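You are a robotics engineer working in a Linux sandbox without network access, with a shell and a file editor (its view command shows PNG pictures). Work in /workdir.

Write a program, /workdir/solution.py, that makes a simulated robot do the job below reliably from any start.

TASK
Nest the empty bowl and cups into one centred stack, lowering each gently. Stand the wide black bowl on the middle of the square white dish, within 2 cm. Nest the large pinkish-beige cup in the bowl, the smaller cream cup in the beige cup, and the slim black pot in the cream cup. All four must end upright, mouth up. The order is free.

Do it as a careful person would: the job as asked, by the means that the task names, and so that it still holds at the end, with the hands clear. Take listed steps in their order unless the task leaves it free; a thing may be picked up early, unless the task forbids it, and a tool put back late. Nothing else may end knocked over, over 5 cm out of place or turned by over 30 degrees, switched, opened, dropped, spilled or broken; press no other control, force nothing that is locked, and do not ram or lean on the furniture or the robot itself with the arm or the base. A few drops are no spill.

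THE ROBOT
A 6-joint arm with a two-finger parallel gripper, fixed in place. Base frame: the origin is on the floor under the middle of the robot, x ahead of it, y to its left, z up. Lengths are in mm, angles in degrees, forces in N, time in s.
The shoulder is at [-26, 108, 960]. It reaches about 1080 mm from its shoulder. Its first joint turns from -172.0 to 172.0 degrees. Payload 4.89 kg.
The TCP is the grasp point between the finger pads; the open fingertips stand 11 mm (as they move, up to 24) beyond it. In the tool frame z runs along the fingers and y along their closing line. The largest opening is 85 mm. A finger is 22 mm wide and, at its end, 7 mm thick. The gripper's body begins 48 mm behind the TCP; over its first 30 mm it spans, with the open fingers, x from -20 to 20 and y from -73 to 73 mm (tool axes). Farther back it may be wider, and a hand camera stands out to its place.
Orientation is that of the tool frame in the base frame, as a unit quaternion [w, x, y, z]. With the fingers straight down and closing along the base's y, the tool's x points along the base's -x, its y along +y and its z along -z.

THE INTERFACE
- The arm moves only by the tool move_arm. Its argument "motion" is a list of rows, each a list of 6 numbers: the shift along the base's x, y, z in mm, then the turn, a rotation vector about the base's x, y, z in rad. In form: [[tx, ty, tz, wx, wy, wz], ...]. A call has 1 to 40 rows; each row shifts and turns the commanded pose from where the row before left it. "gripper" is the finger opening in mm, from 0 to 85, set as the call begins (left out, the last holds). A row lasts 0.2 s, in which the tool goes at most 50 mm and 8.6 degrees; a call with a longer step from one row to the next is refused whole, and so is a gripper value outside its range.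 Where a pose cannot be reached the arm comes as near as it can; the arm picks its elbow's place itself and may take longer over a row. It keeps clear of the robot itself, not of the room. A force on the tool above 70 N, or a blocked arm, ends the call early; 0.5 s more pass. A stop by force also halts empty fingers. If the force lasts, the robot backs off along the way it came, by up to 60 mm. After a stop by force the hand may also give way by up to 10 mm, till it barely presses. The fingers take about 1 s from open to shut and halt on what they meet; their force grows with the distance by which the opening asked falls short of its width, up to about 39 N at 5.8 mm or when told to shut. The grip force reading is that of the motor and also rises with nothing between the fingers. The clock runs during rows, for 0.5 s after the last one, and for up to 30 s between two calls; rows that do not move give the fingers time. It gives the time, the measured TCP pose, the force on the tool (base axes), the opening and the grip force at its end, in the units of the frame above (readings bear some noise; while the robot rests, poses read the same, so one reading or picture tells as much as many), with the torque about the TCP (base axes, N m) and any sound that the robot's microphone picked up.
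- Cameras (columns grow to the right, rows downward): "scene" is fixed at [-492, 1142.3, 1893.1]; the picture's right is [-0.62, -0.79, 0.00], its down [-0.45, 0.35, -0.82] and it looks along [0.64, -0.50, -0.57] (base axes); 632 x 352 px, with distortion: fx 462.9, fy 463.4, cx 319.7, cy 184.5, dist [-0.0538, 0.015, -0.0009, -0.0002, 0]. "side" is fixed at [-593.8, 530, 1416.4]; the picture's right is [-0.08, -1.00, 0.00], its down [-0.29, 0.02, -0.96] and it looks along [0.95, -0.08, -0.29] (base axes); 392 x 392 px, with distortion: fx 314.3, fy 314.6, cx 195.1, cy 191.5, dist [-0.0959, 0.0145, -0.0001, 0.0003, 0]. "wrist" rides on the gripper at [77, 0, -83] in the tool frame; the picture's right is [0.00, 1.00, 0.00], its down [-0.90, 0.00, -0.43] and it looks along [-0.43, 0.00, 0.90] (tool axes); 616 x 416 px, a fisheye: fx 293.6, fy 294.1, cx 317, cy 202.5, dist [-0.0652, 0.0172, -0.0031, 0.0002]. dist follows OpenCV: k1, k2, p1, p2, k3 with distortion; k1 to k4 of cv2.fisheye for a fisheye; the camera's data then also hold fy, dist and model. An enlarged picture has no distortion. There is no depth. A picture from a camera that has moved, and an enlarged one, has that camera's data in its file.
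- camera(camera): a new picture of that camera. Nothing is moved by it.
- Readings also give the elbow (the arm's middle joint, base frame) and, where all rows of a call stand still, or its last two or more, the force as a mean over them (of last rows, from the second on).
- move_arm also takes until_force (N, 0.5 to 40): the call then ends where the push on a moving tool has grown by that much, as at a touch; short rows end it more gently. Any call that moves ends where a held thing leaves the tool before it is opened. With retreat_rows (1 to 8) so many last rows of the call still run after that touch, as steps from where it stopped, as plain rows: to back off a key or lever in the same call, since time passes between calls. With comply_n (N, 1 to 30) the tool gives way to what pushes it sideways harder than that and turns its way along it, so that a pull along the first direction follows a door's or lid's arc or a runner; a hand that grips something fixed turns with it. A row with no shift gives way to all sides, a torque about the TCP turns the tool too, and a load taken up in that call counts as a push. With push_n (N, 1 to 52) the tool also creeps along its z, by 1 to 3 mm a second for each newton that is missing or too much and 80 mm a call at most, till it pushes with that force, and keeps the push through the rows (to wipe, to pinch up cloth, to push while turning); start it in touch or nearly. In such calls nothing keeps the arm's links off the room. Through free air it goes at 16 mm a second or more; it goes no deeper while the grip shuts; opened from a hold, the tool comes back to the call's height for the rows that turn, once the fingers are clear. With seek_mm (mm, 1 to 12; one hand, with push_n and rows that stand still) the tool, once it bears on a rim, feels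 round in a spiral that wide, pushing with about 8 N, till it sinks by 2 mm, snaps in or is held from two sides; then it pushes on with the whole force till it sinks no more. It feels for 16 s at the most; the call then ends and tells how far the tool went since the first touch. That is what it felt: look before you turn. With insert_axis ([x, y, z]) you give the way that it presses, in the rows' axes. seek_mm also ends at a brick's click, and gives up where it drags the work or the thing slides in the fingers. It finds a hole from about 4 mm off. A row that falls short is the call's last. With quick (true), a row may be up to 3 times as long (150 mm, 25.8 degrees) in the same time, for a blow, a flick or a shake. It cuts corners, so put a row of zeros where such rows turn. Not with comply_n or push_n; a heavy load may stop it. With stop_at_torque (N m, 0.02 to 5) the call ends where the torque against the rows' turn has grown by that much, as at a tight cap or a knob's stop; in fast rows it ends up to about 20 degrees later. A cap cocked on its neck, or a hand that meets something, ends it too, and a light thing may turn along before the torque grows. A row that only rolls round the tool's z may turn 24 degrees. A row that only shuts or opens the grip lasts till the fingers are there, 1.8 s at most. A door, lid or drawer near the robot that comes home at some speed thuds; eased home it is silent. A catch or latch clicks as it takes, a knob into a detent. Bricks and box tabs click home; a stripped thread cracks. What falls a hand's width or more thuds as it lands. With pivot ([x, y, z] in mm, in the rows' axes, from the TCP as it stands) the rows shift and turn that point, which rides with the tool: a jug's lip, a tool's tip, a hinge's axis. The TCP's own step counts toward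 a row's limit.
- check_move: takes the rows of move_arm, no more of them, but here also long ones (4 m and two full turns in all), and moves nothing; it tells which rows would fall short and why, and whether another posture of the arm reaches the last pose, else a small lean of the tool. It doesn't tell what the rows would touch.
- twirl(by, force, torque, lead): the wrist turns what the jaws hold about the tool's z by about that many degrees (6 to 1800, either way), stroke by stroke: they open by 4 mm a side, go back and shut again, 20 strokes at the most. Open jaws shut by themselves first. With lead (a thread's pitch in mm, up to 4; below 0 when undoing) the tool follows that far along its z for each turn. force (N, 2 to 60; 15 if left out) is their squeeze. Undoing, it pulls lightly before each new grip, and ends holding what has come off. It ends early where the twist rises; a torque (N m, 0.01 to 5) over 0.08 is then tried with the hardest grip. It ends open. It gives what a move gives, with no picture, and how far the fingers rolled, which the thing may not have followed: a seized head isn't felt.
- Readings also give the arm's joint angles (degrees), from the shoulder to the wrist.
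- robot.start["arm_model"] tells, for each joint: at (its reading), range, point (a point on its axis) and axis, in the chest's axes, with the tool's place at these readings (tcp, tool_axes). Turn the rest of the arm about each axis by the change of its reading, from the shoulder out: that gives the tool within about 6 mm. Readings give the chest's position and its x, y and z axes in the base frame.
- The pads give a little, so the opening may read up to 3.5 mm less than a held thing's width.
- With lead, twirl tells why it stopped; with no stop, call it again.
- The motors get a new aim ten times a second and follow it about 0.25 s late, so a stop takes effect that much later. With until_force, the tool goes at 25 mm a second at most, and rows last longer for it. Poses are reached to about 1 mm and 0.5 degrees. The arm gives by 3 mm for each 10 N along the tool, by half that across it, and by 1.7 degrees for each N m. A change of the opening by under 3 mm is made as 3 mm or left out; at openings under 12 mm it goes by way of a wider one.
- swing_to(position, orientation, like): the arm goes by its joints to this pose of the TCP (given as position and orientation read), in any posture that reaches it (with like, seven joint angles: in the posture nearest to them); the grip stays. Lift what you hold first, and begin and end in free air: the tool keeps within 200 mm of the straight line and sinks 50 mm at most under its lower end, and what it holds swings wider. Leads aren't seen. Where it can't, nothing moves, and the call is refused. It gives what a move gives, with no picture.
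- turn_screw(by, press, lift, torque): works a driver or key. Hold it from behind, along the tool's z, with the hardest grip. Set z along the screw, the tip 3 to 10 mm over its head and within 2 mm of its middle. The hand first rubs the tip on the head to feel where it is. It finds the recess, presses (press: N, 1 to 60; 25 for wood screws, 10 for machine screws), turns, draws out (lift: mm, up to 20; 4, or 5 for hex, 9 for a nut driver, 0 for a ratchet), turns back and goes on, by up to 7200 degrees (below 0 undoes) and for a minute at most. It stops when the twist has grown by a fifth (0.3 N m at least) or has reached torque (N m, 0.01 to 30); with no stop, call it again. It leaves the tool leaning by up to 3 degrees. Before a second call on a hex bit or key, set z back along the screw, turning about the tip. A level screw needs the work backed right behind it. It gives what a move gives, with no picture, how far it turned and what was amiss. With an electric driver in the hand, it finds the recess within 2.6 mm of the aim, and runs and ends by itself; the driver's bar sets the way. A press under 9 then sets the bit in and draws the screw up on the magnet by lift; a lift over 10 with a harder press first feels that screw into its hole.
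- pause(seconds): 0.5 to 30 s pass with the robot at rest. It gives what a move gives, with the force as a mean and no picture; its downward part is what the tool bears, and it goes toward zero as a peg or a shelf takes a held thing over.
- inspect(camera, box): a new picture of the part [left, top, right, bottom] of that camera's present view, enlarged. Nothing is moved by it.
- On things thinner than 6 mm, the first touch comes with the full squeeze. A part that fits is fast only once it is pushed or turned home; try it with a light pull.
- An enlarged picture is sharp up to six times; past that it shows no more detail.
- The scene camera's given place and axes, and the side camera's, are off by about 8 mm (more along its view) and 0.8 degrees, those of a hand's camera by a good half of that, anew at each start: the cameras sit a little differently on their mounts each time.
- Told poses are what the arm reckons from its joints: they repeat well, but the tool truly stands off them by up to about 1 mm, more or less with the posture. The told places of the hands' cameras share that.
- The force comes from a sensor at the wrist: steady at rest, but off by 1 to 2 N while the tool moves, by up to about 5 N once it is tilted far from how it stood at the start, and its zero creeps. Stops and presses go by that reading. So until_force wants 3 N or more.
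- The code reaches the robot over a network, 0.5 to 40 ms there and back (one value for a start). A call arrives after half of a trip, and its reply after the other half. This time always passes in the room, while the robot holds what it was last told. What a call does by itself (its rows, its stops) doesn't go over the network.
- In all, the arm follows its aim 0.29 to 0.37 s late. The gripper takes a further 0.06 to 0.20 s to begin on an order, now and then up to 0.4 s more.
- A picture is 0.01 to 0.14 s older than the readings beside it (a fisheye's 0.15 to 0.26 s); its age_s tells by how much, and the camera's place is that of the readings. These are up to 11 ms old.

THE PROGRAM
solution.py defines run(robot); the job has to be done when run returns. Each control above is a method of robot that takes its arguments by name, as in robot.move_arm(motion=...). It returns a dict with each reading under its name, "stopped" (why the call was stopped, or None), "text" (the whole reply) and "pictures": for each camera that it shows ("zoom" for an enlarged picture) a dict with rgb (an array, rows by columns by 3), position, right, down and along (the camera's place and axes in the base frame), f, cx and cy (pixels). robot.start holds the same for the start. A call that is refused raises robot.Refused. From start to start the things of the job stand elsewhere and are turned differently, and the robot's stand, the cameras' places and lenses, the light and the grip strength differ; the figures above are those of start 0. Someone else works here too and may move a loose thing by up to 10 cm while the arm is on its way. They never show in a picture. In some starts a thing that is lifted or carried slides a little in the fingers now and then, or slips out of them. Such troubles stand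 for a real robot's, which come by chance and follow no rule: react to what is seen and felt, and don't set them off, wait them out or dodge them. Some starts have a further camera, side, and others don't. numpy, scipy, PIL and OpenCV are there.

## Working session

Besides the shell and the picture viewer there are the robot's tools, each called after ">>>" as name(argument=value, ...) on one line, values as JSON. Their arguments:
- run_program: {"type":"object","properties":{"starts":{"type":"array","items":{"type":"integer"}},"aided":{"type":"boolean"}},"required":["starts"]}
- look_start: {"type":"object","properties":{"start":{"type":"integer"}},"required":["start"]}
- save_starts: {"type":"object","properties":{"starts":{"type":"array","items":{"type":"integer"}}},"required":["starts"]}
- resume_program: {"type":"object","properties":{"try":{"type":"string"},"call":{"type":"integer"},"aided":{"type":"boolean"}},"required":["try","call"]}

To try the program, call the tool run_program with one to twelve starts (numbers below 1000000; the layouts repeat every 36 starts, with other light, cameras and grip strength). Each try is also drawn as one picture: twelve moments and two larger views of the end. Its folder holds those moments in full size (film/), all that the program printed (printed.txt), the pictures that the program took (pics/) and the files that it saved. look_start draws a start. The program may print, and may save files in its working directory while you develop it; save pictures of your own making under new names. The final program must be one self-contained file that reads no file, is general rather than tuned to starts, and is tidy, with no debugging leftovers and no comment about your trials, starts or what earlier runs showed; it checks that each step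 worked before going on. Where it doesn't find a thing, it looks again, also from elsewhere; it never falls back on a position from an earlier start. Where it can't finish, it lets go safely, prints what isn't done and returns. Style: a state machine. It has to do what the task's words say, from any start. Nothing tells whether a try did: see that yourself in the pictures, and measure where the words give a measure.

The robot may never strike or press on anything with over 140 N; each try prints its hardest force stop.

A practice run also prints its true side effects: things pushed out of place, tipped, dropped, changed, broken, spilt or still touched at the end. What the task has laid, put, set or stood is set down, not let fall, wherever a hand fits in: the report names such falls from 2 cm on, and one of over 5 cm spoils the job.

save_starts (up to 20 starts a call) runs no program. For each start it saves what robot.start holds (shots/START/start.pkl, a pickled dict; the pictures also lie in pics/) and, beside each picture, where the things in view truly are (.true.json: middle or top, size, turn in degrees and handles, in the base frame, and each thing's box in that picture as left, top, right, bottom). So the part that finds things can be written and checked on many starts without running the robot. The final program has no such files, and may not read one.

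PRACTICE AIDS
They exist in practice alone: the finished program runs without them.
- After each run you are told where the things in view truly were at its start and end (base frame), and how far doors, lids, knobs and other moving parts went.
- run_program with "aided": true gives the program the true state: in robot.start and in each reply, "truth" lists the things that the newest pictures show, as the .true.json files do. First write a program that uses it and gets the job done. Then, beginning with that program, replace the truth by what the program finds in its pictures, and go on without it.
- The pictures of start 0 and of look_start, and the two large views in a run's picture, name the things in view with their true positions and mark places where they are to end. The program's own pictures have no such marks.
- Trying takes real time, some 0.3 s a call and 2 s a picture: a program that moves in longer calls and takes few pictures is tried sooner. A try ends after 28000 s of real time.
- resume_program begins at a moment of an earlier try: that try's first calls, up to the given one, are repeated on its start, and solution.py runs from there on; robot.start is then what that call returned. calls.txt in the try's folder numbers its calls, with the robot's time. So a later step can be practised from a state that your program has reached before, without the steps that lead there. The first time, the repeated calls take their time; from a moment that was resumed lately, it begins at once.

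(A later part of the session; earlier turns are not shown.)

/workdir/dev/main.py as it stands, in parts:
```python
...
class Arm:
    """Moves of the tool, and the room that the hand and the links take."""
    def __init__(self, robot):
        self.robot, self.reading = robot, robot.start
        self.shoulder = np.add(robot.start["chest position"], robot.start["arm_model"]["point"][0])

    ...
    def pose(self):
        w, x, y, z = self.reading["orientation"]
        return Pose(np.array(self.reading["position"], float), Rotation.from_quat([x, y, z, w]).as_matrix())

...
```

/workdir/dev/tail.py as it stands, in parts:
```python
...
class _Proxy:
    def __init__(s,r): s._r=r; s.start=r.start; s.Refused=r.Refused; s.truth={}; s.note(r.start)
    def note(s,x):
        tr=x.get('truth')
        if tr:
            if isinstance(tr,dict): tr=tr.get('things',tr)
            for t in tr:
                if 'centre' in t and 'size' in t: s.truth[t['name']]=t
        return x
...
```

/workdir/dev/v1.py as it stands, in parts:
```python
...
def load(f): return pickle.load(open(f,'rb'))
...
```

```bash
cd /workdir && for s in 18 0 1; do echo "== $s"; cut -c1-230 runs/009_start$s/log.txt; done
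```

```text
== 18
[ 39.4] survey_blbowl     -> approach  p [ 287.2  511.1 1139.3] op 85.2 cal [-0.1  0.2  0.   0.3 -0.2  0.1] dish[ 1.6 -0.8] cup[ 0.1 -0. ] cup[0.1 0.5] bowl[ 2.3 -1.3] pot[ 3.1 -1. ] cpu 26.6 
[ 74.4] approach_blbowl   -> grasp     p [924.7  98.  979.8] op 30.5 place err [-0.9  0.5  0. ] true [943.  46. 880.] tilt 0 cpu 0.3 
[ 79.4] grasp_blbowl      -> lift      p [926.1  94.  933.8] op 4.8  cpu 0.0 
[ 85.6] lift_blbowl       -> carry     p [ 901.9   90.9 1065.5] op 4.8 held err [-0.5  0.3  3. ] depth 28 tilt 1 cpu 0.1 
[ 88.0] carry_blbowl      -> lower     p [ 780.4   52.8 1065.2] op 4.8 held err [1.2 1.  1.2] depth 27 tilt 1 support err [0.6 1.  0. ] cpu 0.3 
[103.1] lower_blbowl      -> check     p [ 703.    84.  1009.2] op 24.8  cpu 0.0 
The black bowl stands 0.6 mm from the middle of the white dish
[106.4] check_blbowl      -> approach  p [ 780.6   32.6 1083.5] op 24.8 place err [1.1 0.7 0. ] true [702.  28. 884.] tilt 0 cpu 0.1 
[112.0] approach_becup    -> grasp     p [ 528.7 -211.7 1007. ] op 85.2 place err [ 0.3 -0.   0. ] true [ 528. -212.  880.] tilt 0 cpu 0.3 
[117.4] grasp_becup       -> lift      p [ 529.  -211.8  961.2] op 68.5  cpu 0.0 
[123.6] lift_becup        -> carry     p [ 528.  -211.7 1090.7] op 68.5 held err [0.2 0.1 1.3] depth 31 tilt 0 cpu 0.1 
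[128.0] carry_becup       -> lower     p [ 760.3  -23.5 1090.7] op 68.5 held err [0.8 1.1 0.2] depth 31 tilt 0 support err [1.6 0.2 0. ] cpu 0.2 
[143.0] lower_becup       -> check     p [ 703.3   27.5 1033.7] op 85.2  cpu 0.0 
The beige cup stands 0.9 mm from the middle of the black bowl
[146.6] check_becup       -> approach  p [ 780.3   32.2 1088.6] op 85.2 place err [-0.2  0.7  0. ] true [703.  28. 889.] tilt 0 cpu 0.1 
[154.6] approach_crcup    -> grasp     p [ 314.1 -492.2  994.4] op 9.2 place err [ 0.6 -0.   0. ] true [ 314. -492.  880.] tilt 0 cpu 0.2 
[158.8] grasp_crcup       -> lift      p [ 314.9 -492.   961.1] op 31.2  cpu 0.0 
[165.0] lift_crcup        -> carry     p [ 314.8 -491.5 1089.3] op 31.2 held err [-0.2  0.8  1.7] depth 18 tilt 1 cpu 0.1 
[173.6] carry_crcup       -> recover   p [ 759.8  -24.2 1089.1] op 28.8 held err [398.6 495.8 144.5] depth 18 tilt 87 support err [-0.2  0.7  0. ] cpu 0.1 
The cream cup has slipped
[177.0] recover_crcup     -> search    p [ 759.8  -24.3 1089.2] op 28.8  cpu 0.0 
[189.6] search_crcup      -> survey    p [ 700.3  -21.7 1119.6] op 28.8 place err [398.6 495.7  15. ] true [ 361. -519.  865.] tilt 87 cpu 0.4 
Looking again for the cream cup
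[231.9] survey_crcup      -> survey    p [ 288.4  511.5 1138.7] op 28.8 cal [-0.1  0.2  0.   0.3 -0.2  0.1] dish[1.1 0.5] cup[-0.2  0.7] bowl[1.6 0.2] pot[ 2.3 -0.8] cpu 5.2 
[280.1] survey_crcup      -> approach  p [ 421.5 -374.1 1141. ] op 28.8 cal [-0.1  0.2  0.   0.3 -0.2  0.1] dish[1.1 0.5] cup[-0.2  0.7] bowl[1.6 0.2] cup[ 1.3 10.5] pot[ 2.6 -0.5] cpu 4.9 
[288.1] approach_crcup    -> search    p [ 362.6 -508.3 1071. ] op 10.0 place err [ 1.3 10.5 15. ] true [ 361. -519.  865.] tilt 87 cpu 0.2 
[299.6] search_crcup      -> survey    p [ 331.2 -456.6 1121. ] op 10.0 place err [ 1.3 10.5 15. ] true [ 361. -519.  865.] tilt 87 cpu 0.4 
Looking again for the cream cup
[343.3] survey_crcup      -> survey    p [ 300.   416.  1140.2] op 10.0 cal [-0.1  0.2  0.   0.3 -0.2  0.1] dish[1.1 0.5] cup[-0.2  0.7] bowl[1.6 0.2] pot[ 3.3 -0.5] cpu 5.3 
Stopped, because I cannot find the cream cup. Not nested: cream cup, black pot
== 0
[ 42.7] survey_blbowl     -> approach  p [ 389.9 -453.1 1138.9] op 85.3 cal [-3.5 -1.6 -3.8 -0.5  0.2  0.1] dish[-0.9 -0.2] cup[-0.2  0. ] cup[-0.2  0. ] bowl[0.6 0.8] pot[0.1 1.8] cpu 17.6 
[ 74.3] approach_blbowl   -> grasp     p [501.5 772.9 979. ] op 29.9 place err [ 0.1 -0.8  0. ] true [549. 799. 880.] tilt 0 cpu 0.3 
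[ 79.3] grasp_blbowl      -> lift      p [506.  775.  934.4] op 3.1  cpu 0.0 
[ 85.5] lift_blbowl       -> carry     p [ 494.7  754.7 1064.8] op 3.1 held err [-1.1 -0.3  1.4] depth 29 tilt 1 cpu 0.1 
[ 89.4] carry_blbowl      -> lower     p [ 562.1  506.7 1064.5] op 3.1 held err [-0.2  0.4  1.4] depth 29 tilt 1 support err [-0.2  0.2  0. ] cpu 0.2 
[104.4] lower_blbowl      -> check     p [ 480.5  475.8 1008.3] op 24.8  cpu 0.0 
The black bowl stands 0.9 mm from the middle of the white dish
[107.9] check_blbowl      -> approach  p [ 577.2  491.1 1083.5] op 24.8 place err [ 0.3 -0.5  0. ] true [522. 438. 884.] tilt 0 cpu 0.1 
[112.7] approach_becup    -> grasp     p [ 496.9  244.  1007.2] op 85.3 place err [-0.2  0.2  0. ] true [497. 244. 880.] tilt 0 cpu 0.3 
[117.5] grasp_becup       -> lift      p [496.9 243.9 961.6] op 68.0  cpu 0.0 
[123.7] lift_becup        -> carry     p [ 496.5  243.8 1090.7] op 68.0 held err [-0.8  0.2  0.4] depth 30 tilt 0 cpu 0.1 
[127.2] carry_becup       -> lower     p [ 599.   435.5 1092.4] op 68.0 held err [-0.6 -0.2  0.8] depth 31 tilt 1 support err [-0.2 -0.8  0. ] cpu 0.2 
[141.5] lower_becup       -> check     p [ 523.1  437.2 1039.9] op 85.3  cpu 0.0 
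The beige cup stands 0.8 mm from the middle of the black bowl
[145.2] check_becup       -> approach  p [ 578.1  490.7 1089.1] op 85.3 place err [-0.4  0.5  0. ] true [523. 437. 889.] tilt 0 cpu 0.1 
[152.6] approach_crcup    -> grasp     p [428.9 -42.8 994.1] op 9.9 place err [-0.2  0.5  0. ] true [429. -43. 880.] tilt 0 cpu 0.2 
[156.8] grasp_crcup       -> lift      p [429.  -43.  960.6] op 30.3  cpu 0.0 
[163.0] lift_crcup        -> carry     p [ 428.9  -42.8 1089.6] op 30.3 held err [-0.5  0.2  0.5] depth 18 tilt 0 cpu 0.1 
[170.4] carry_crcup       -> lower     p [ 599.6  435.4 1089.7] op 30.3 held err [-0.4  0.1 -0.1] depth 17 tilt 0 support err [-0.4  0.5  0. ] cpu 0.2 
[184.6] lower_crcup       -> check     p [ 522.6  437.3 1044.5] op 9.9  cpu 0.0 
The cream cup stands 1.1 mm from the middle of the beige cup
[188.3] check_crcup       -> approach  p [ 578.4  491.1 1093.7] op 9.9 place err [0.6 0.  0. ] true [523. 437. 894.] tilt 0 cpu 0.1 
[194.1] approach_blpot    -> grasp     p [ 469.5  903.5 1011.5] op 79.9 place err [0.1 0.5 0. ] true [494. 958. 880.] tilt 0 cpu 0.2 
[200.1] grasp_blpot       -> lift      p [491.8 951.7 959. ] op 42.5  cpu 0.0 
[206.4] lift_blpot        -> stage     p [ 485.1  935.7 1087.6] op 42.2 held err [-1.1 -0.5  1.1] depth 37 tilt 1 cpu 0.1 
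[228.7] stage_blpot       -> approach  p [ 441.5  244.1 1008.4] op 79.9  cpu 0.1 
[234.9] approach_blpot    -> grasp     p [ 496.5  243.8 1017.5] op 66.0 place err [-0.4  0.   0. ] true [497. 244. 880.] tilt 0 cpu 0.3 
[239.2] grasp_blpot       -> lift      p [496.9 243.9 987.1] op 43.2  cpu 0.0 
[245.3] lift_blpot        -> carry     p [ 496.6  243.9 1116.1] op 43.2 held err [-1.7  0.   1.2] depth 16 tilt 0 cpu 0.1 
[248.7] carry_blpot       -> lower     p [ 600.6  434.6 1115.8] op 43.2 held err [-1.   0.2  1.2] depth 15 tilt 1 support err [0.6 0.  0. ] cpu 0.2 
[262.6] lower_blpot       -> check     p [ 524.1  437.8 1075.8] op 56.4  cpu 0.0 
The black pot stands 0.6 mm from the middle of the cream cup
[265.0] check_blpot       -> finish    p [ 579.7  490.  1099.1] op 56.4 place err [0.1 0.8 0. ] true [524. 436. 899.] tilt 0 cpu 0.1 
Done: the bowl, both cups and the pot are nested on the dish
[267.2] finish_blpot      -> None      p [ 579.3  489.8 1179.6] op 56.4  cpu 0.0 
== 1
[ 42.8] survey_blbowl     -> approach  p [ 389.1 -453.2 1139. ] op 85.2 cal [-5.5  1.1 -7.  -0.1 -0.   0.2] dish[-1.3  0. ] cup[-0.3  0. ] cup[-0.3  0. ] bowl[-0.3 -0.2] pot[-0.6  0.2] cpu 18.2 
[ 73.6] approach_blbowl   -> grasp     p [378.4 671.9 979.6] op 30.5 place err [-0.8 -0.2  0. ] true [427. 646. 880.] tilt 0 cpu 0.3 
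[ 78.6] grasp_blbowl      -> lift      p [384.  670.2 934.4] op 5.2  cpu 0.0 
[ 84.9] lift_blbowl       -> carry     p [ 383.8  670.  1065. ] op 5.2 held err [ 0.2 -0.1  1.1] depth 28 tilt 2 cpu 0.1 
[ 89.2] carry_blbowl      -> lower     p [ 625.1  491.4 1067.3] op 5.2 held err [0.1 0.2 0.6] depth 28 tilt 1 support err [-0.3  0.5  0. ] cpu 0.2 
[104.4] lower_blbowl      -> check     p [ 543.3  468.1 1008.3] op 24.8  cpu 0.0 
The black bowl stands 0.6 mm from the middle of the white dish
[107.8] check_blbowl      -> approach  p [ 639.9  473.9 1084. ] op 24.8 place err [ 0.2 -0.2  0. ] true [581. 426. 884.] tilt 0 cpu 0.1 
[113.4] approach_becup    -> grasp     p [ 433.8  163.1 1007.5] op 85.2 place err [-0.3  0.2  0. ] true [433. 163. 880.] tilt 0 cpu 0.3 
[118.2] grasp_becup       -> lift      p [432.6 163.7 960.4] op 68.8  cpu 0.0 
[124.5] lift_becup        -> carry     p [ 432.3  163.3 1090.3] op 68.8 held err [-0.7  0.1  0.4] depth 31 tilt 0 cpu 0.1 
[129.2] carry_becup       -> lower     p [ 657.8  418.4 1090.3] op 67.5 held err [-0.3  0.9  1.4] depth 32 tilt 0 support err [-0.1  0.   0. ] cpu 0.2 
[143.2] lower_becup       -> check     p [ 581.1  425.5 1041.5] op 85.2  cpu 0.0 
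The beige cup stands 2.1 mm from the middle of the black bowl
[147.0] check_becup       -> approach  p [ 640.7  475.5 1088.4] op 85.2 place err [-0.6  0.   0. ] true [582. 428. 889.] tilt 0 cpu 0.1 
[152.2] approach_crcup    -> grasp     p [413.  257.8 994.2] op 10.5 place err [-0.3  0.   0. ] true [413. 258. 880.] tilt 0 cpu 0.2 
[156.4] grasp_crcup       -> lift      p [412.5 257.3 961. ] op 31.2  cpu 0.0 
[162.7] lift_crcup        -> carry     p [ 412.3  257.9 1091.1] op 31.2 held err [-0.   0.3  0.1] depth 17 tilt 1 cpu 0.1 
[166.8] carry_crcup       -> lower     p [ 658.4  420.3 1090.5] op 31.2 held err [-0.1 -0.3  1. ] depth 17 tilt 1 support err [-0.3 -0.5  0. ] cpu 0.2 
[180.9] lower_crcup       -> check     p [ 582.2  428.2 1045. ] op 9.5  cpu 0.0 
The cream cup stands 1.2 mm from the middle of the beige cup
[184.7] check_crcup       -> approach  p [ 641.3  475.9 1094.1] op 9.5 place err [-0.1  0.5  0. ] true [581. 428. 894.] tilt 0 cpu 0.1 
[189.3] approach_blpot    -> grasp     p [ 605.6  739.  1017.5] op 80.5 place err [-0.6 -0.2  0. ] true [619. 750. 880.] tilt 0 cpu 0.2 
[195.0] grasp_blpot       -> lift      p [616.2 748.8 960.9] op 40.8  cpu 0.0 
[201.3] lift_blpot        -> stage     p [ 598.6  724.7 1089.9] op 40.8 held err [-0.2 -0.3  1. ] depth 41 tilt 0 cpu 0.1 
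[222.0] stage_blpot       -> approach  p [ 413.   165.8 1028.8] op 80.5  cpu 0.2 
[227.0] approach_blpot    -> grasp     p [ 432.2  162.3 1018. ] op 66.5 place err [-0.6  0.   0. ] true [433. 163. 880.] tilt 0 cpu 0.2 
[231.4] grasp_blpot       -> lift      p [433.  162.9 986.3] op 41.5  cpu 0.0 
[237.7] lift_blpot        -> carry     p [ 432.5  163.  1115. ] op 41.5 held err [-0.3 -0.4 -0. ] depth 16 tilt 0 cpu 0.1 
[242.4] carry_blpot       -> lower     p [ 657.5  420.7 1116.8] op 41.5 held err [-0.4  0.2 -0. ] depth 16 tilt 0 support err [0.2 0.5 0. ] cpu 0.2 
[256.5] lower_blpot       -> check     p [ 581.7  428.3 1074.8] op 56.0  cpu 0.0 
The black pot stands 1.0 mm from the middle of the cream cup
[259.0] check_blpot       -> finish    p [ 640.5  477.8 1099.3] op 56.0 place err [-0.8  0.5  0. ] true [582. 429. 899.] tilt 0 cpu 0.1 
Done: the bowl, both cups and the pot are nested on the dish
[261.2] finish_blpot      -> None      p [ 640.2  476.9 1179.6] op 56.0  cpu 0.0 
```

```bash
cd /workdir && for s in 12 14 24; do echo "== $s"; grep -v -e "^\[" runs/009_start$s/log.txt; grep -e recover -e "survey" runs/009_start$s/log.txt | cut -c1-230; done
```

```text
== 12
The black bowl stands 65 mm from where it was
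The black bowl stands 1.3 mm from the middle of the white dish
The beige cup stands 0.6 mm from the middle of the black bowl
The cream cup stands 0.7 mm from the middle of the beige cup
The black pot stands 2.0 mm from the middle of the cream cup
Done: the bowl, both cups and the pot are nested on the dish
[ 43.0] survey_blbowl     -> approach  p [ 389.1 -452.8 1139.4] op 85.1 cal [ 1.3  0.7 13.   0.3  0.3 -0. ] dish[-0.5  0.1] cup[-0.2  0.1] cup[-0.2  0.1] bowl[ 0.2 -0.4] pot[0.8 2.6] cpu 20.0 
== 14
The black bowl stands 1.5 mm from the middle of the white dish
The beige cup has slipped
The beige cup stands 0.6 mm from the middle of the black bowl
The cream cup stands 0.5 mm from the middle of the beige cup
The black pot stands 2.1 mm from the middle of the cream cup
Done: the bowl, both cups and the pot are nested on the dish
[ 42.6] survey_blbowl     -> approach  p [ 389.4 -452.6 1139.4] op 85.2 cal [-1.  -0.7 -4.5  0.1  0.3  0.2] dish[-0.5 -1.8] cup[-1.  0.] cup[-1.2  0. ] bowl[-1.2  0.8] pot[-1.2  1.8] cpu 21.4 
[127.1] lift_becup        -> recover   p [371.4 245.2 986.2] op 68.4 held err [-1.3  0.4 24.5] depth 31 tilt 0 cpu 0.1 
[135.6] recover_becup     -> search    p [ 371.   245.5 1054.6] op 85.2  cpu 0.0 
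== 24
The black bowl stands 72 mm from where it was
The black bowl stands 1.1 mm from the middle of the white dish
The beige cup stands 0.5 mm from the middle of the black bowl
The cream cup stands 0.4 mm from the middle of the beige cup
The black pot stands 1.8 mm from the middle of the cream cup
Done: the bowl, both cups and the pot are nested on the dish
[ 42.2] survey_blbowl     -> approach  p [ 389.3 -452.8 1141.2] op 85.1 cal [-0.5  1.1  1.8 -0.1  0.2 -0.4] dish[-0.7  0.3] cup[ 0.3 -0.2] cup[ 0.3 -0.2] bowl[0.6 0.8] pot[0.6 1.1] cpu 16.8 
```

```bash
cd /workdir && ls runs/009_start18 runs/009_start18/film | head -80; grep -n "" runs/009_start18/calls.txt | sed -n 58,72p | cut -c1-260; echo; grep "" runs/008_start18/log.txt | cut -c1-200 | head -12; grep "" runs/008_start1/log.txt | cut -c1-200 | grep -B3 -A2 slipped
```

```text
runs/009_start18:
00_survey_blbowl.pkl
00_survey_blbowl.png
01_survey_blbowl.pkl
01_survey_blbowl.png
02_survey_blbowl.pkl
02_survey_blbowl.png
03_survey_blbowl.pkl
03_survey_blbowl.png
04_survey_blbowl.pkl
04_survey_blbowl.png
05_survey_blbowl.pkl
05_survey_blbowl.png
06_survey_blbowl.pkl
06_survey_blbowl.png
07_approach_blbowl.pkl
07_approach_blbowl.png
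08_approach_blbowl.pkl
08_approach_blbowl.png
09_lift_blbowl.pkl
09_lift_blbowl.png
10_carry_blbowl.pkl
10_carry_blbowl.png
11_check_blbowl.pkl
11_check_blbowl.png
12_approach_becup.pkl
12_approach_becup.png
13_approach_becup.pkl
13_approach_becup.png
14_lift_becup.pkl
14_lift_becup.png
15_carry_becup.pkl
15_carry_becup.png
16_check_becup.pkl
16_check_becup.png
17_approach_crcup.pkl
17_approach_crcup.png
18_approach_crcup.pkl
18_approach_crcup.png
19_lift_crcup.pkl
19_lift_crcup.png
20_carry_crcup.pkl
20_carry_crcup.png
21_search_crcup.pkl
21_search_crcup.png
22_search_crcup.pkl
22_search_crcup.png
23_search_crcup.pkl
23_search_crcup.png
24_survey_crcup.pkl
24_survey_crcup.png
25_survey_crcup.pkl
25_survey_crcup.png
26_survey_crcup.pkl
26_survey_crcup.png
27_survey_crcup.pkl
27_survey_crcup.png
28_survey_crcup.pkl
28_survey_crcup.png
29_survey_crcup.pkl
29_survey_crcup.png
30_survey_crcup.pkl
30_survey_crcup.png
31_survey_crcup.pkl
31_survey_crcup.png
32_survey_crcup.pkl
32_survey_crcup.png
33_survey_crcup.pkl
33_survey_crcup.png
34_survey_crcup.pkl
34_survey_crcup.png
35_survey_crcup.pkl
35_survey_crcup.png
36_survey_crcup.pkl
36_survey_crcup.png
37_survey_crcup.pkl
37_survey_crcup.png
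38_approach_crcup.pkl
38_approach_crcup.png
39_search_crcup.pkl
58:58 158.8 s move_arm
59:59 161.0 s move_arm
60:60 161.0 s camera
61:61 165.0 s move_arm
62:62 173.6 s move_arm
63:63 173.6 s camera
64:64 175.8 s pause
65:65 177.0 s move_arm
66:66 181.8 s move_arm
67:67 181.8 s camera
68:68 185.7 s move_arm
69:69 185.7 s camera
70:70 189.6 s move_arm
71:71 189.6 s camera
72:72 194.8 s move_arm

[ 39.4] survey_blbowl     -> approach  p [ 288.4  512.  1139.3] op 85.2 cal [ -0.    5.6 -10.2   0.3  -0.2   0.1] 893.3 dish[-2.9  0.2] cup[-2.7  1.2] cup[-1.4  3.2] bowl[-2.7 -1.5] pot[-2.2 -2.3] cpu
[ 72.6] approach_blbowl   -> grasp     p [925.1  99.6 993. ] op 30.5 place err [-1.7  2.2 13.3] true [943.  46. 880.] tilt 0 cpu 0.3 
[ 77.2] grasp_blbowl      -> lift      p [926.   96.  955.1] op 5.2  cpu 0.0 
[ 83.4] lift_blbowl       -> carry     p [ 891.1   92.8 1088.7] op 5.2 held err [-0.3  2.1 13. ] depth 19 tilt 1 cpu 0.1 
[ 85.8] carry_blbowl      -> lower     p [ 776.1   54.2 1087.3] op 5.2 held err [ 0.9  1.5 12.6] depth 18 tilt 1 support err [ 0.8  2.2 13.3] cpu 0.3 
[ 87.7] lower_blbowl      -> recover   p [ 704.    78.5 1088.9] op 0.0  cpu 0.0 stopped in row 6: the held thing left the tool; the commanded pose is 
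The black bowl has slipped
[ 91.0] recover_blbowl    -> check     p [ 704.2   78.4 1088.8] op 0.0  cpu 0.0 
[ 92.6] check_blbowl      -> search    p [ 780.3   33.9 1096.9] op 0.0 place err [  496.  -1001.3   893.3] true [ 208. 1032.    0.] tilt 0 cpu 0.0 
[104.0] search_blbowl     -> survey    p [ 643.8   27.3 1132.3] op 0.0 place err [  496.  -1001.3   893.3] true [ 208. 1032.    0.] tilt 0 cpu 0.1 
Looking again for the black bowl
[145.2] survey_blbowl     -> survey    p [ 203.4  500.8 1151.9] op 0.0 cal [ -0.    5.6 -10.2   0.3  -0.2   0.1] 893.3 dish[-3.7 -0.3] cup[-2.9  1.2] cup[-2.2  2. ] pot[-4.4 -2. ] cpu 25.2 
The cream cup did not come to rest on its seat; looking again
[263.9] lower_crcup       -> carry     p [581.9 424.5 970.6] op 25.5  cpu 0.0 
[270.9] carry_crcup       -> recover   p [ 658.2  417.5 1101.9] op 25.5 held err [  39.3 -108.   152.8] depth 14 tilt 87 support err [0.2 0.  7.2] cpu 0.1 
The cream cup has slipped
[274.3] recover_crcup     -> search    p [ 658.1  417.6 1102. ] op 25.5  cpu 0.0 
[286.9] search_crcup      -> survey    p [ 609.5  383.  1126.7] op 25.5 place err [  39.2 -107.9   22.2] true [619. 525. 865.] tilt 87 cpu 0.4 
```

View /workdir/runs/009_start18/film.png

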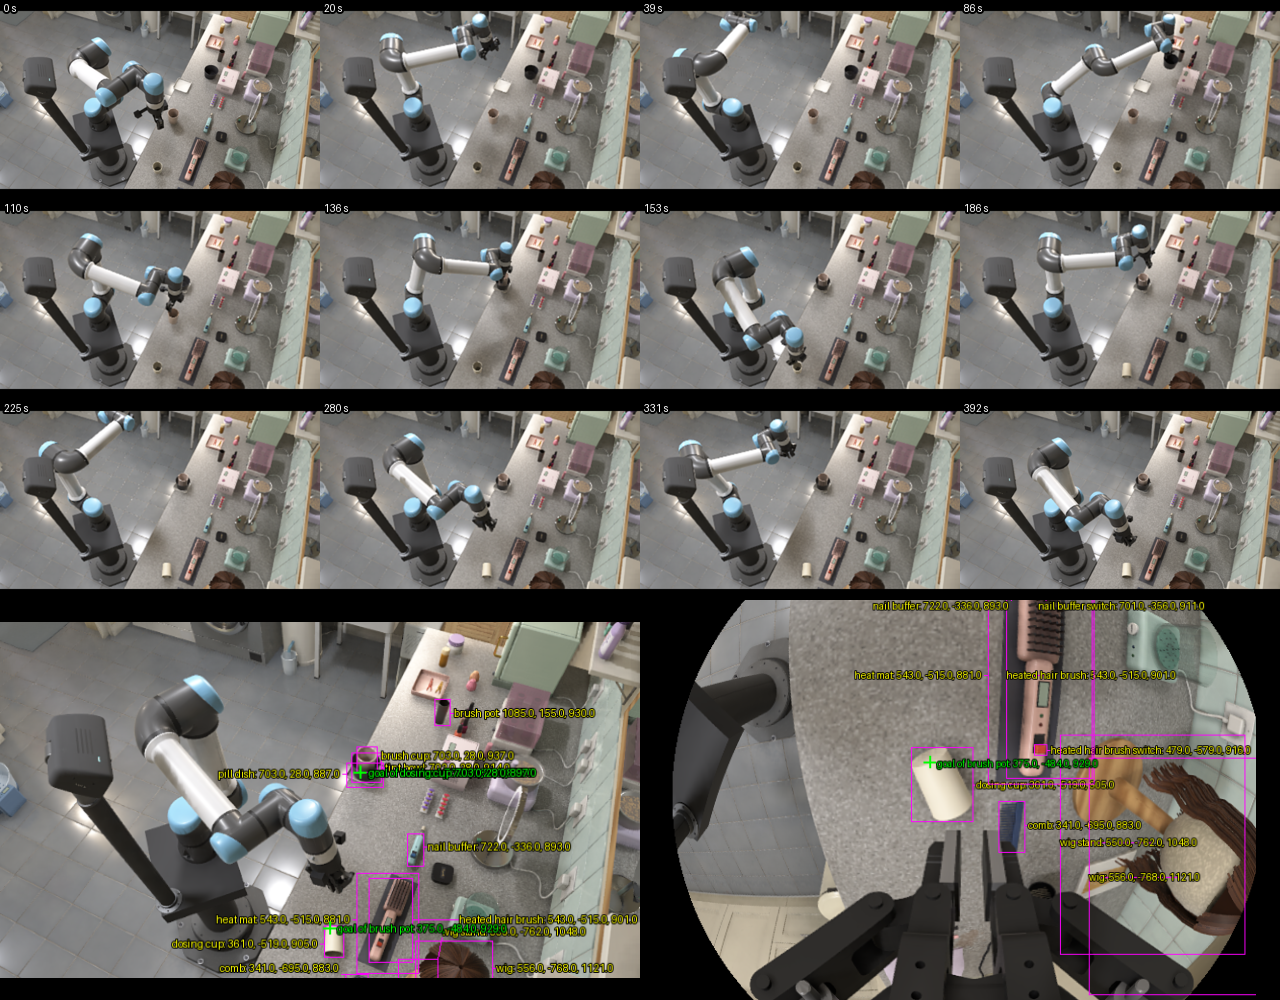

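```bash
cd /workdir && cat > dev/x1.py <<'E'

def run(robot):
    import sys
    arm=Arm.__new__(Arm); arm.robot=robot; arm.reading=robot.start
    def show(tag):
        r=robot.camera(camera='wrist'); t=[t for t in r['truth'] if t['name']=='dosing cup' and 'size' in t]
        p=arm.pose.position
        print(tag, r['time'], p.round(1), r['opening'], r['gripper_force'], r['contact_force'], (np.array(t[0]['centre'])-p).round(1) if t else None, t[0]['tilt'] if t else None)
    show('start')
    for cam in ('scene','side'):
        try:
            r=robot.camera(camera=cam); pic=r['pictures'][cam]
            q=(arm.pose.position+[0,0,10]-np.array(pic['position']))@np.array([pic['right'],pic['down'],pic['along']]).T
            u,v=pic['cx']+pic['f']*q[0]/q[2],pic['cy']+pic['f']*q[1]/q[2]
            robot.inspect(camera=cam,box=[int(u-30),int(v-30),int(u+30),int(v+30)])
        except Exception as e: print(cam,e)
    for k in range(8):
        arm.reading=robot.move_arm(motion=[[8,8,0,0,0,0]]*3); show(k)
E
cat dev/main.py dev/x1.py > solution.py; cat runs/009_start18/calls.txt | sed -n 55,62p
```

```text
55 154.6 s move_arm
56 154.6 s camera
57 157.1 s move_arm
58 158.8 s move_arm
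59 161.0 s move_arm
60 161.0 s camera
61 165.0 s move_arm
62 173.6 s move_arm
```

>>> resume_program(try="runs/009_start18", call=61, aided=true)

```text
start 18: the program crashed; ended at 165 s after 1 calls; force stops 0; side effects: dose cup is still touched; picture: runs/010_start18/film.png
truly, at the start (base frame, mm): tint bowl middle [943.0, 46.0, 910.0], turned -116.0 degrees; pill dish middle [703.0, 28.0, 887.0], turned 44.0 degrees; brush cup middle [528.0, -212.0, 928.0], turned 51.0 degrees; tint bowl top [943.0, 46.0, 885.0], turned -116.0 degrees; dosing cup middle [314.0, -492.0, 918.0], turned -49.0 degrees; brush cup top [528.0, -212.0, 885.0], turned 51.0 degrees; brush pot middle [1085.0, 155.0, 930.0], turned -71.0 degrees; dosing cup top [314.0, -492.0, 885.0], turned -49.0 degrees; heated hair brush switch middle [479.0, -579.0, 916.0], slid to -0.0 (shut 0.0, open 13.0); heated hair brush middle [543.0, -515.0, 901.0], turned -135.0 degrees
truly, at the end (base frame, mm): tint bowl middle [702.0, 28.0, 914.0], turned -137.0 degrees; pill dish middle [703.0, 28.0, 887.0], turned 44.0 degrees; brush cup middle [703.0, 28.0, 937.0], turned 65.0 degrees; tint bowl top [702.0, 28.0, 889.0], turned -137.0 degrees; dosing cup middle [315.0, -491.0, 1046.0], turned -48.0 degrees; brush cup top [703.0, 28.0, 894.0], turned 65.0 degrees; brush pot middle [1085.0, 155.0, 930.0], turned -71.0 degrees; dosing cup top [315.0, -490.0, 1013.0], turned -48.0 degrees; heated hair brush switch middle [479.0, -579.0, 916.0], slid to -0.0 (shut 0.0, open 13.0); comb middle [341.0, -695.0, 883.0], turned -135.0 degrees; heated hair brush middle [543.0, -515.0, 901.0], turned -135.0 degrees; heat mat middle [543.0, -515.0, 881.0], turned -135.0 degrees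; wig stand middle [550.0, -762.0, 1048.0], turned -135.0 degrees; powder brush middle [85.0, -721.0, 888.0], turned -45.0 degrees; wig middle [556.0, -768.0, 1121.0], turned -135.0 degrees; powder brush middle [60.0, -746.0, 888.0], turned -45.0 degrees
truly, parts that move: heated hair brush switch slides from 0 (shut) to 13 (open) mm: -0 at the start, -0 to -0 on the way, -0 at the end; brush washer start button slides from 0 (shut) to 3 (open) mm: -0 at the start, -0 to -0 on the way, -0 at the end; powder compact lid turns from 0 (shut) to 125 (open) degrees: -0 at the start, -0 to -0 on the way, -0 at the end; nail lamp start button slides from 0 (shut) to 3 (open) mm: -0 at the start, -0 to -0 on the way, -0 at the end; wax warmer dial turns from 0 (shut) to 240 (open) degrees: 0 at the start, 0 to 0 on the way, 0 at the end; top right vanity bench drawer slides from 0 (shut) to 615 (open) mm: 0 at the start, 0 to 0 on the way, 0 at the end
Traceback (most recent call last):
  File "solution.py", line 874, in run
    show('start')
    ~~~~^^^^^^^^^
  File "solution.py", line 873, in show
    print(tag, r['time'], p.round(1), r['opening'], r['gripper_force'], r['contact_force'], (np.array(t[0]['centre'])-p).round(1) if t else None, t[0]['tilt'] if t else None)
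               ~^^^^^^^^
KeyError: 'time'
```

```bash
cd /workdir && python3 - <<'E'
s=open('dev/x1.py').read()
s=s.replace("print(tag, r['time'], p.round(1), r['opening'], r['gripper_force'], r['contact_force'],","a=arm.reading; print(tag, a['time'], p.round(1), a['opening'], a['gripper_force'], a['contact_force'], a.get('sound'),a.get('text','')[-60:].replace('\\n','|'),")
open('dev/x1.py','w').write(s)
E
cat dev/main.py dev/x1.py > solution.py
```

```text
(no output)
```

>>> resume_program(try="runs/009_start18", call=61, aided=true)

```text
start 18: the program ran to its end; ended at 176 s after 21 calls; force stops 0; side effects: none; picture: runs/011_start18/film.png
truly, at the start (base frame, mm): tint bowl middle [943.0, 46.0, 910.0], turned -116.0 degrees; pill dish middle [703.0, 28.0, 887.0], turned 44.0 degrees; brush cup middle [528.0, -212.0, 928.0], turned 51.0 degrees; tint bowl top [943.0, 46.0, 885.0], turned -116.0 degrees; dosing cup middle [314.0, -492.0, 918.0], turned -49.0 degrees; brush cup top [528.0, -212.0, 885.0], turned 51.0 degrees; brush pot middle [1085.0, 155.0, 930.0], turned -71.0 degrees; dosing cup top [314.0, -492.0, 885.0], turned -49.0 degrees; heated hair brush switch middle [479.0, -579.0, 916.0], slid to -0.0 (shut 0.0, open 13.0); heated hair brush middle [543.0, -515.0, 901.0], turned -135.0 degrees
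truly, at the end (base frame, mm): tint bowl middle [702.0, 28.0, 914.0], turned -137.0 degrees; pill dish middle [703.0, 28.0, 887.0], turned 44.0 degrees; brush cup middle [703.0, 28.0, 937.0], turned 65.0 degrees; tint bowl top [702.0, 28.0, 889.0], turned -137.0 degrees; dosing cup middle [461.0, -351.0, 918.0], turned -49.0 degrees; brush cup top [703.0, 28.0, 894.0], turned 65.0 degrees; brush pot middle [1085.0, 155.0, 930.0], turned -71.0 degrees; dosing cup top [461.0, -351.0, 885.0], turned -49.0 degrees; nail buffer switch middle [701.0, -356.0, 911.0], slid to 0.0 (shut 0.0, open 13.0); heated hair brush middle [543.0, -515.0, 901.0], turned -135.0 degrees; nail buffer middle [722.0, -336.0, 893.0], turned -135.0 degrees; heat mat middle [543.0, -515.0, 881.0], turned -135.0 degrees; felt bit middle [785.0, -273.0, 893.0], turned to -0.0 degrees (shut 0.0, open 360.0); powder compact lid middle [766.0, -440.0, 895.0], turned to -0.0 degrees (shut 0.0, open 125.0); powder compact middle [766.0, -441.0, 885.0], turned -127.0 degrees; press-on nail holder middle [854.0, -175.0, 894.0], turned -135.0 degrees
truly, parts that move: heated hair brush switch slides from 0 (shut) to 13 (open) mm: -0 at the start, -0 to -0 on the way, -0 at the end; nail buffer switch slides from 0 (shut) to 13 (open) mm: 0 at the start, 0 to 0 on the way, 0 at the end; brush washer start button slides from 0 (shut) to 3 (open) mm: -0 at the start, -0 to -0 on the way, -0 at the end; powder compact lid turns from 0 (shut) to 125 (open) degrees: -0 at the start, -0 to -0 on the way, -0 at the end; felt bit turns from 0 (shut) to 360 (open) degrees: -0 at the start, -0 to -0 on the way, -0 at the end; scrub disc turns from 0 (shut) to 360 (open) degrees: -0 at the start, -0 to -0 on the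 way, -0 at the end
start 165.0 [ 314.8 -491.6 1089.3] 31.2 0.0 [0.2, 0.1, -0.7] None st axes: [[1.0, 0.0, 0.0], [0.0, 1.0, 0.0], [0.0, 0.0, 1.0]] [  0.2   0.6 -43.3] 1
0 166.3 [ 339.2 -468.2 1089.7] 31.2 0.0 [0.0, 0.3, -0.1] None st axes: [[1.0, 0.0, 0.0], [0.0, 1.0, 0.0], [0.0, 0.0, 1.0]] [ -0.2   0.2 -43.7] 1
1 167.6 [ 363.1 -443.7 1089.5] 31.2 0.1 [-0.1, 0.3, -0.1] None st axes: [[1.0, 0.0, 0.0], [0.0, 1.0, 0.0], [0.0, 0.0, 1.0]] [ -0.1   0.7 -43.5] 1
2 168.8 [ 387.2 -420.4 1089.3] 31.2 0.0 [0.0, -0.3, 0.2] None st axes: [[1.0, 0.0, 0.0], [0.0, 1.0, 0.0], [0.0, 0.0, 1.0]] [ -0.2   0.4 -43.3] 1
3 170.1 [ 410.7 -396.  1089.3] 31.2 0.1 [0.0, 0.0, -0.1] None st axes: [[1.0, 0.0, 0.0], [0.0, 1.0, 0.0], [0.0, 0.0, 1.0]] [  0.3   1.  -43.3] 1
4 171.3 [ 434.9 -371.7 1089.4] 31.2 0.1 [-0.1, 0.5, -0.2] None : [[1.0, 0.0, 0.0], [0.0, 1.0, -0.0001], [0.0, 0.0001, 1.0]] [  0.1   0.7 -43.4] 1
5 173.2 [ 459.  -348.4 1089.3] 29.2 0.1 [0.1, 0.4, 0.2] None .0, 0.0, 0.0], [0.0, 1.0, 0.0], [0.0, 0.0, 1.0]]|heard: thud [   2.    -2.6 -171.3] 0
6 174.5 [ 483.1 -324.3 1089. ] 29.2 0.1 [0.1, -0.4, 0.0] None st axes: [[1.0, 0.0, 0.0], [0.0, 1.0, 0.0], [0.0, 0.0, 1.0]] [ -22.1  -26.7 -171. ] 0
7 175.8 [ 507.4 -299.8 1089.5] 29.2 0.1 [0.0, 0.1, 0.0] None : [[1.0, 0.0, 0.0], [0.0, 1.0, -0.0001], [0.0, 0.0001, 1.0]] [ -46.4  -51.2 -171.5] 0
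```

```bash
cd /workdir && python3 - <<'E'
t=open('dev/tail.py').read()
t=t.replace("""    def note(s,x):
""","""    def note(s,x):
        if 'heard' in x.get('text','') or 'left the tool' in (x.get('stopped') or ''): print('   !!',x.get('time'),x.get('position'),x.get('heard'),[k for k in x if k not in s.start],x.get('stopped'))
""")
open('dev/tail.py','w').write(t)
import pickle
d=pickle.load(open('shots/0/start.pkl','rb'))
print(d.keys()); print(d['arm_model']['range'], d['arm_model']['at'])
E
cat dev/main.py dev/tail.py > solution.py
```

```text
dict_keys(['stopped', 'text', 'time', 'position', 'orientation', 'contact_force', 'torque', 'opening', 'gripper_force', 'joint angles', 'elbow', 'chest position', 'chest axes', 'pictures', 'arm_model'])
[[-170.0, 170.0], [-95.0, 112.0], [0.0, 0.0], [2.0, 164.0], [-66.0, 273.0], [-170.0, 170.0], [-175.0, 175.0]] [38.8, -8.14, 0.0, 82.61, 74.51, 90.07, 38.76]
```

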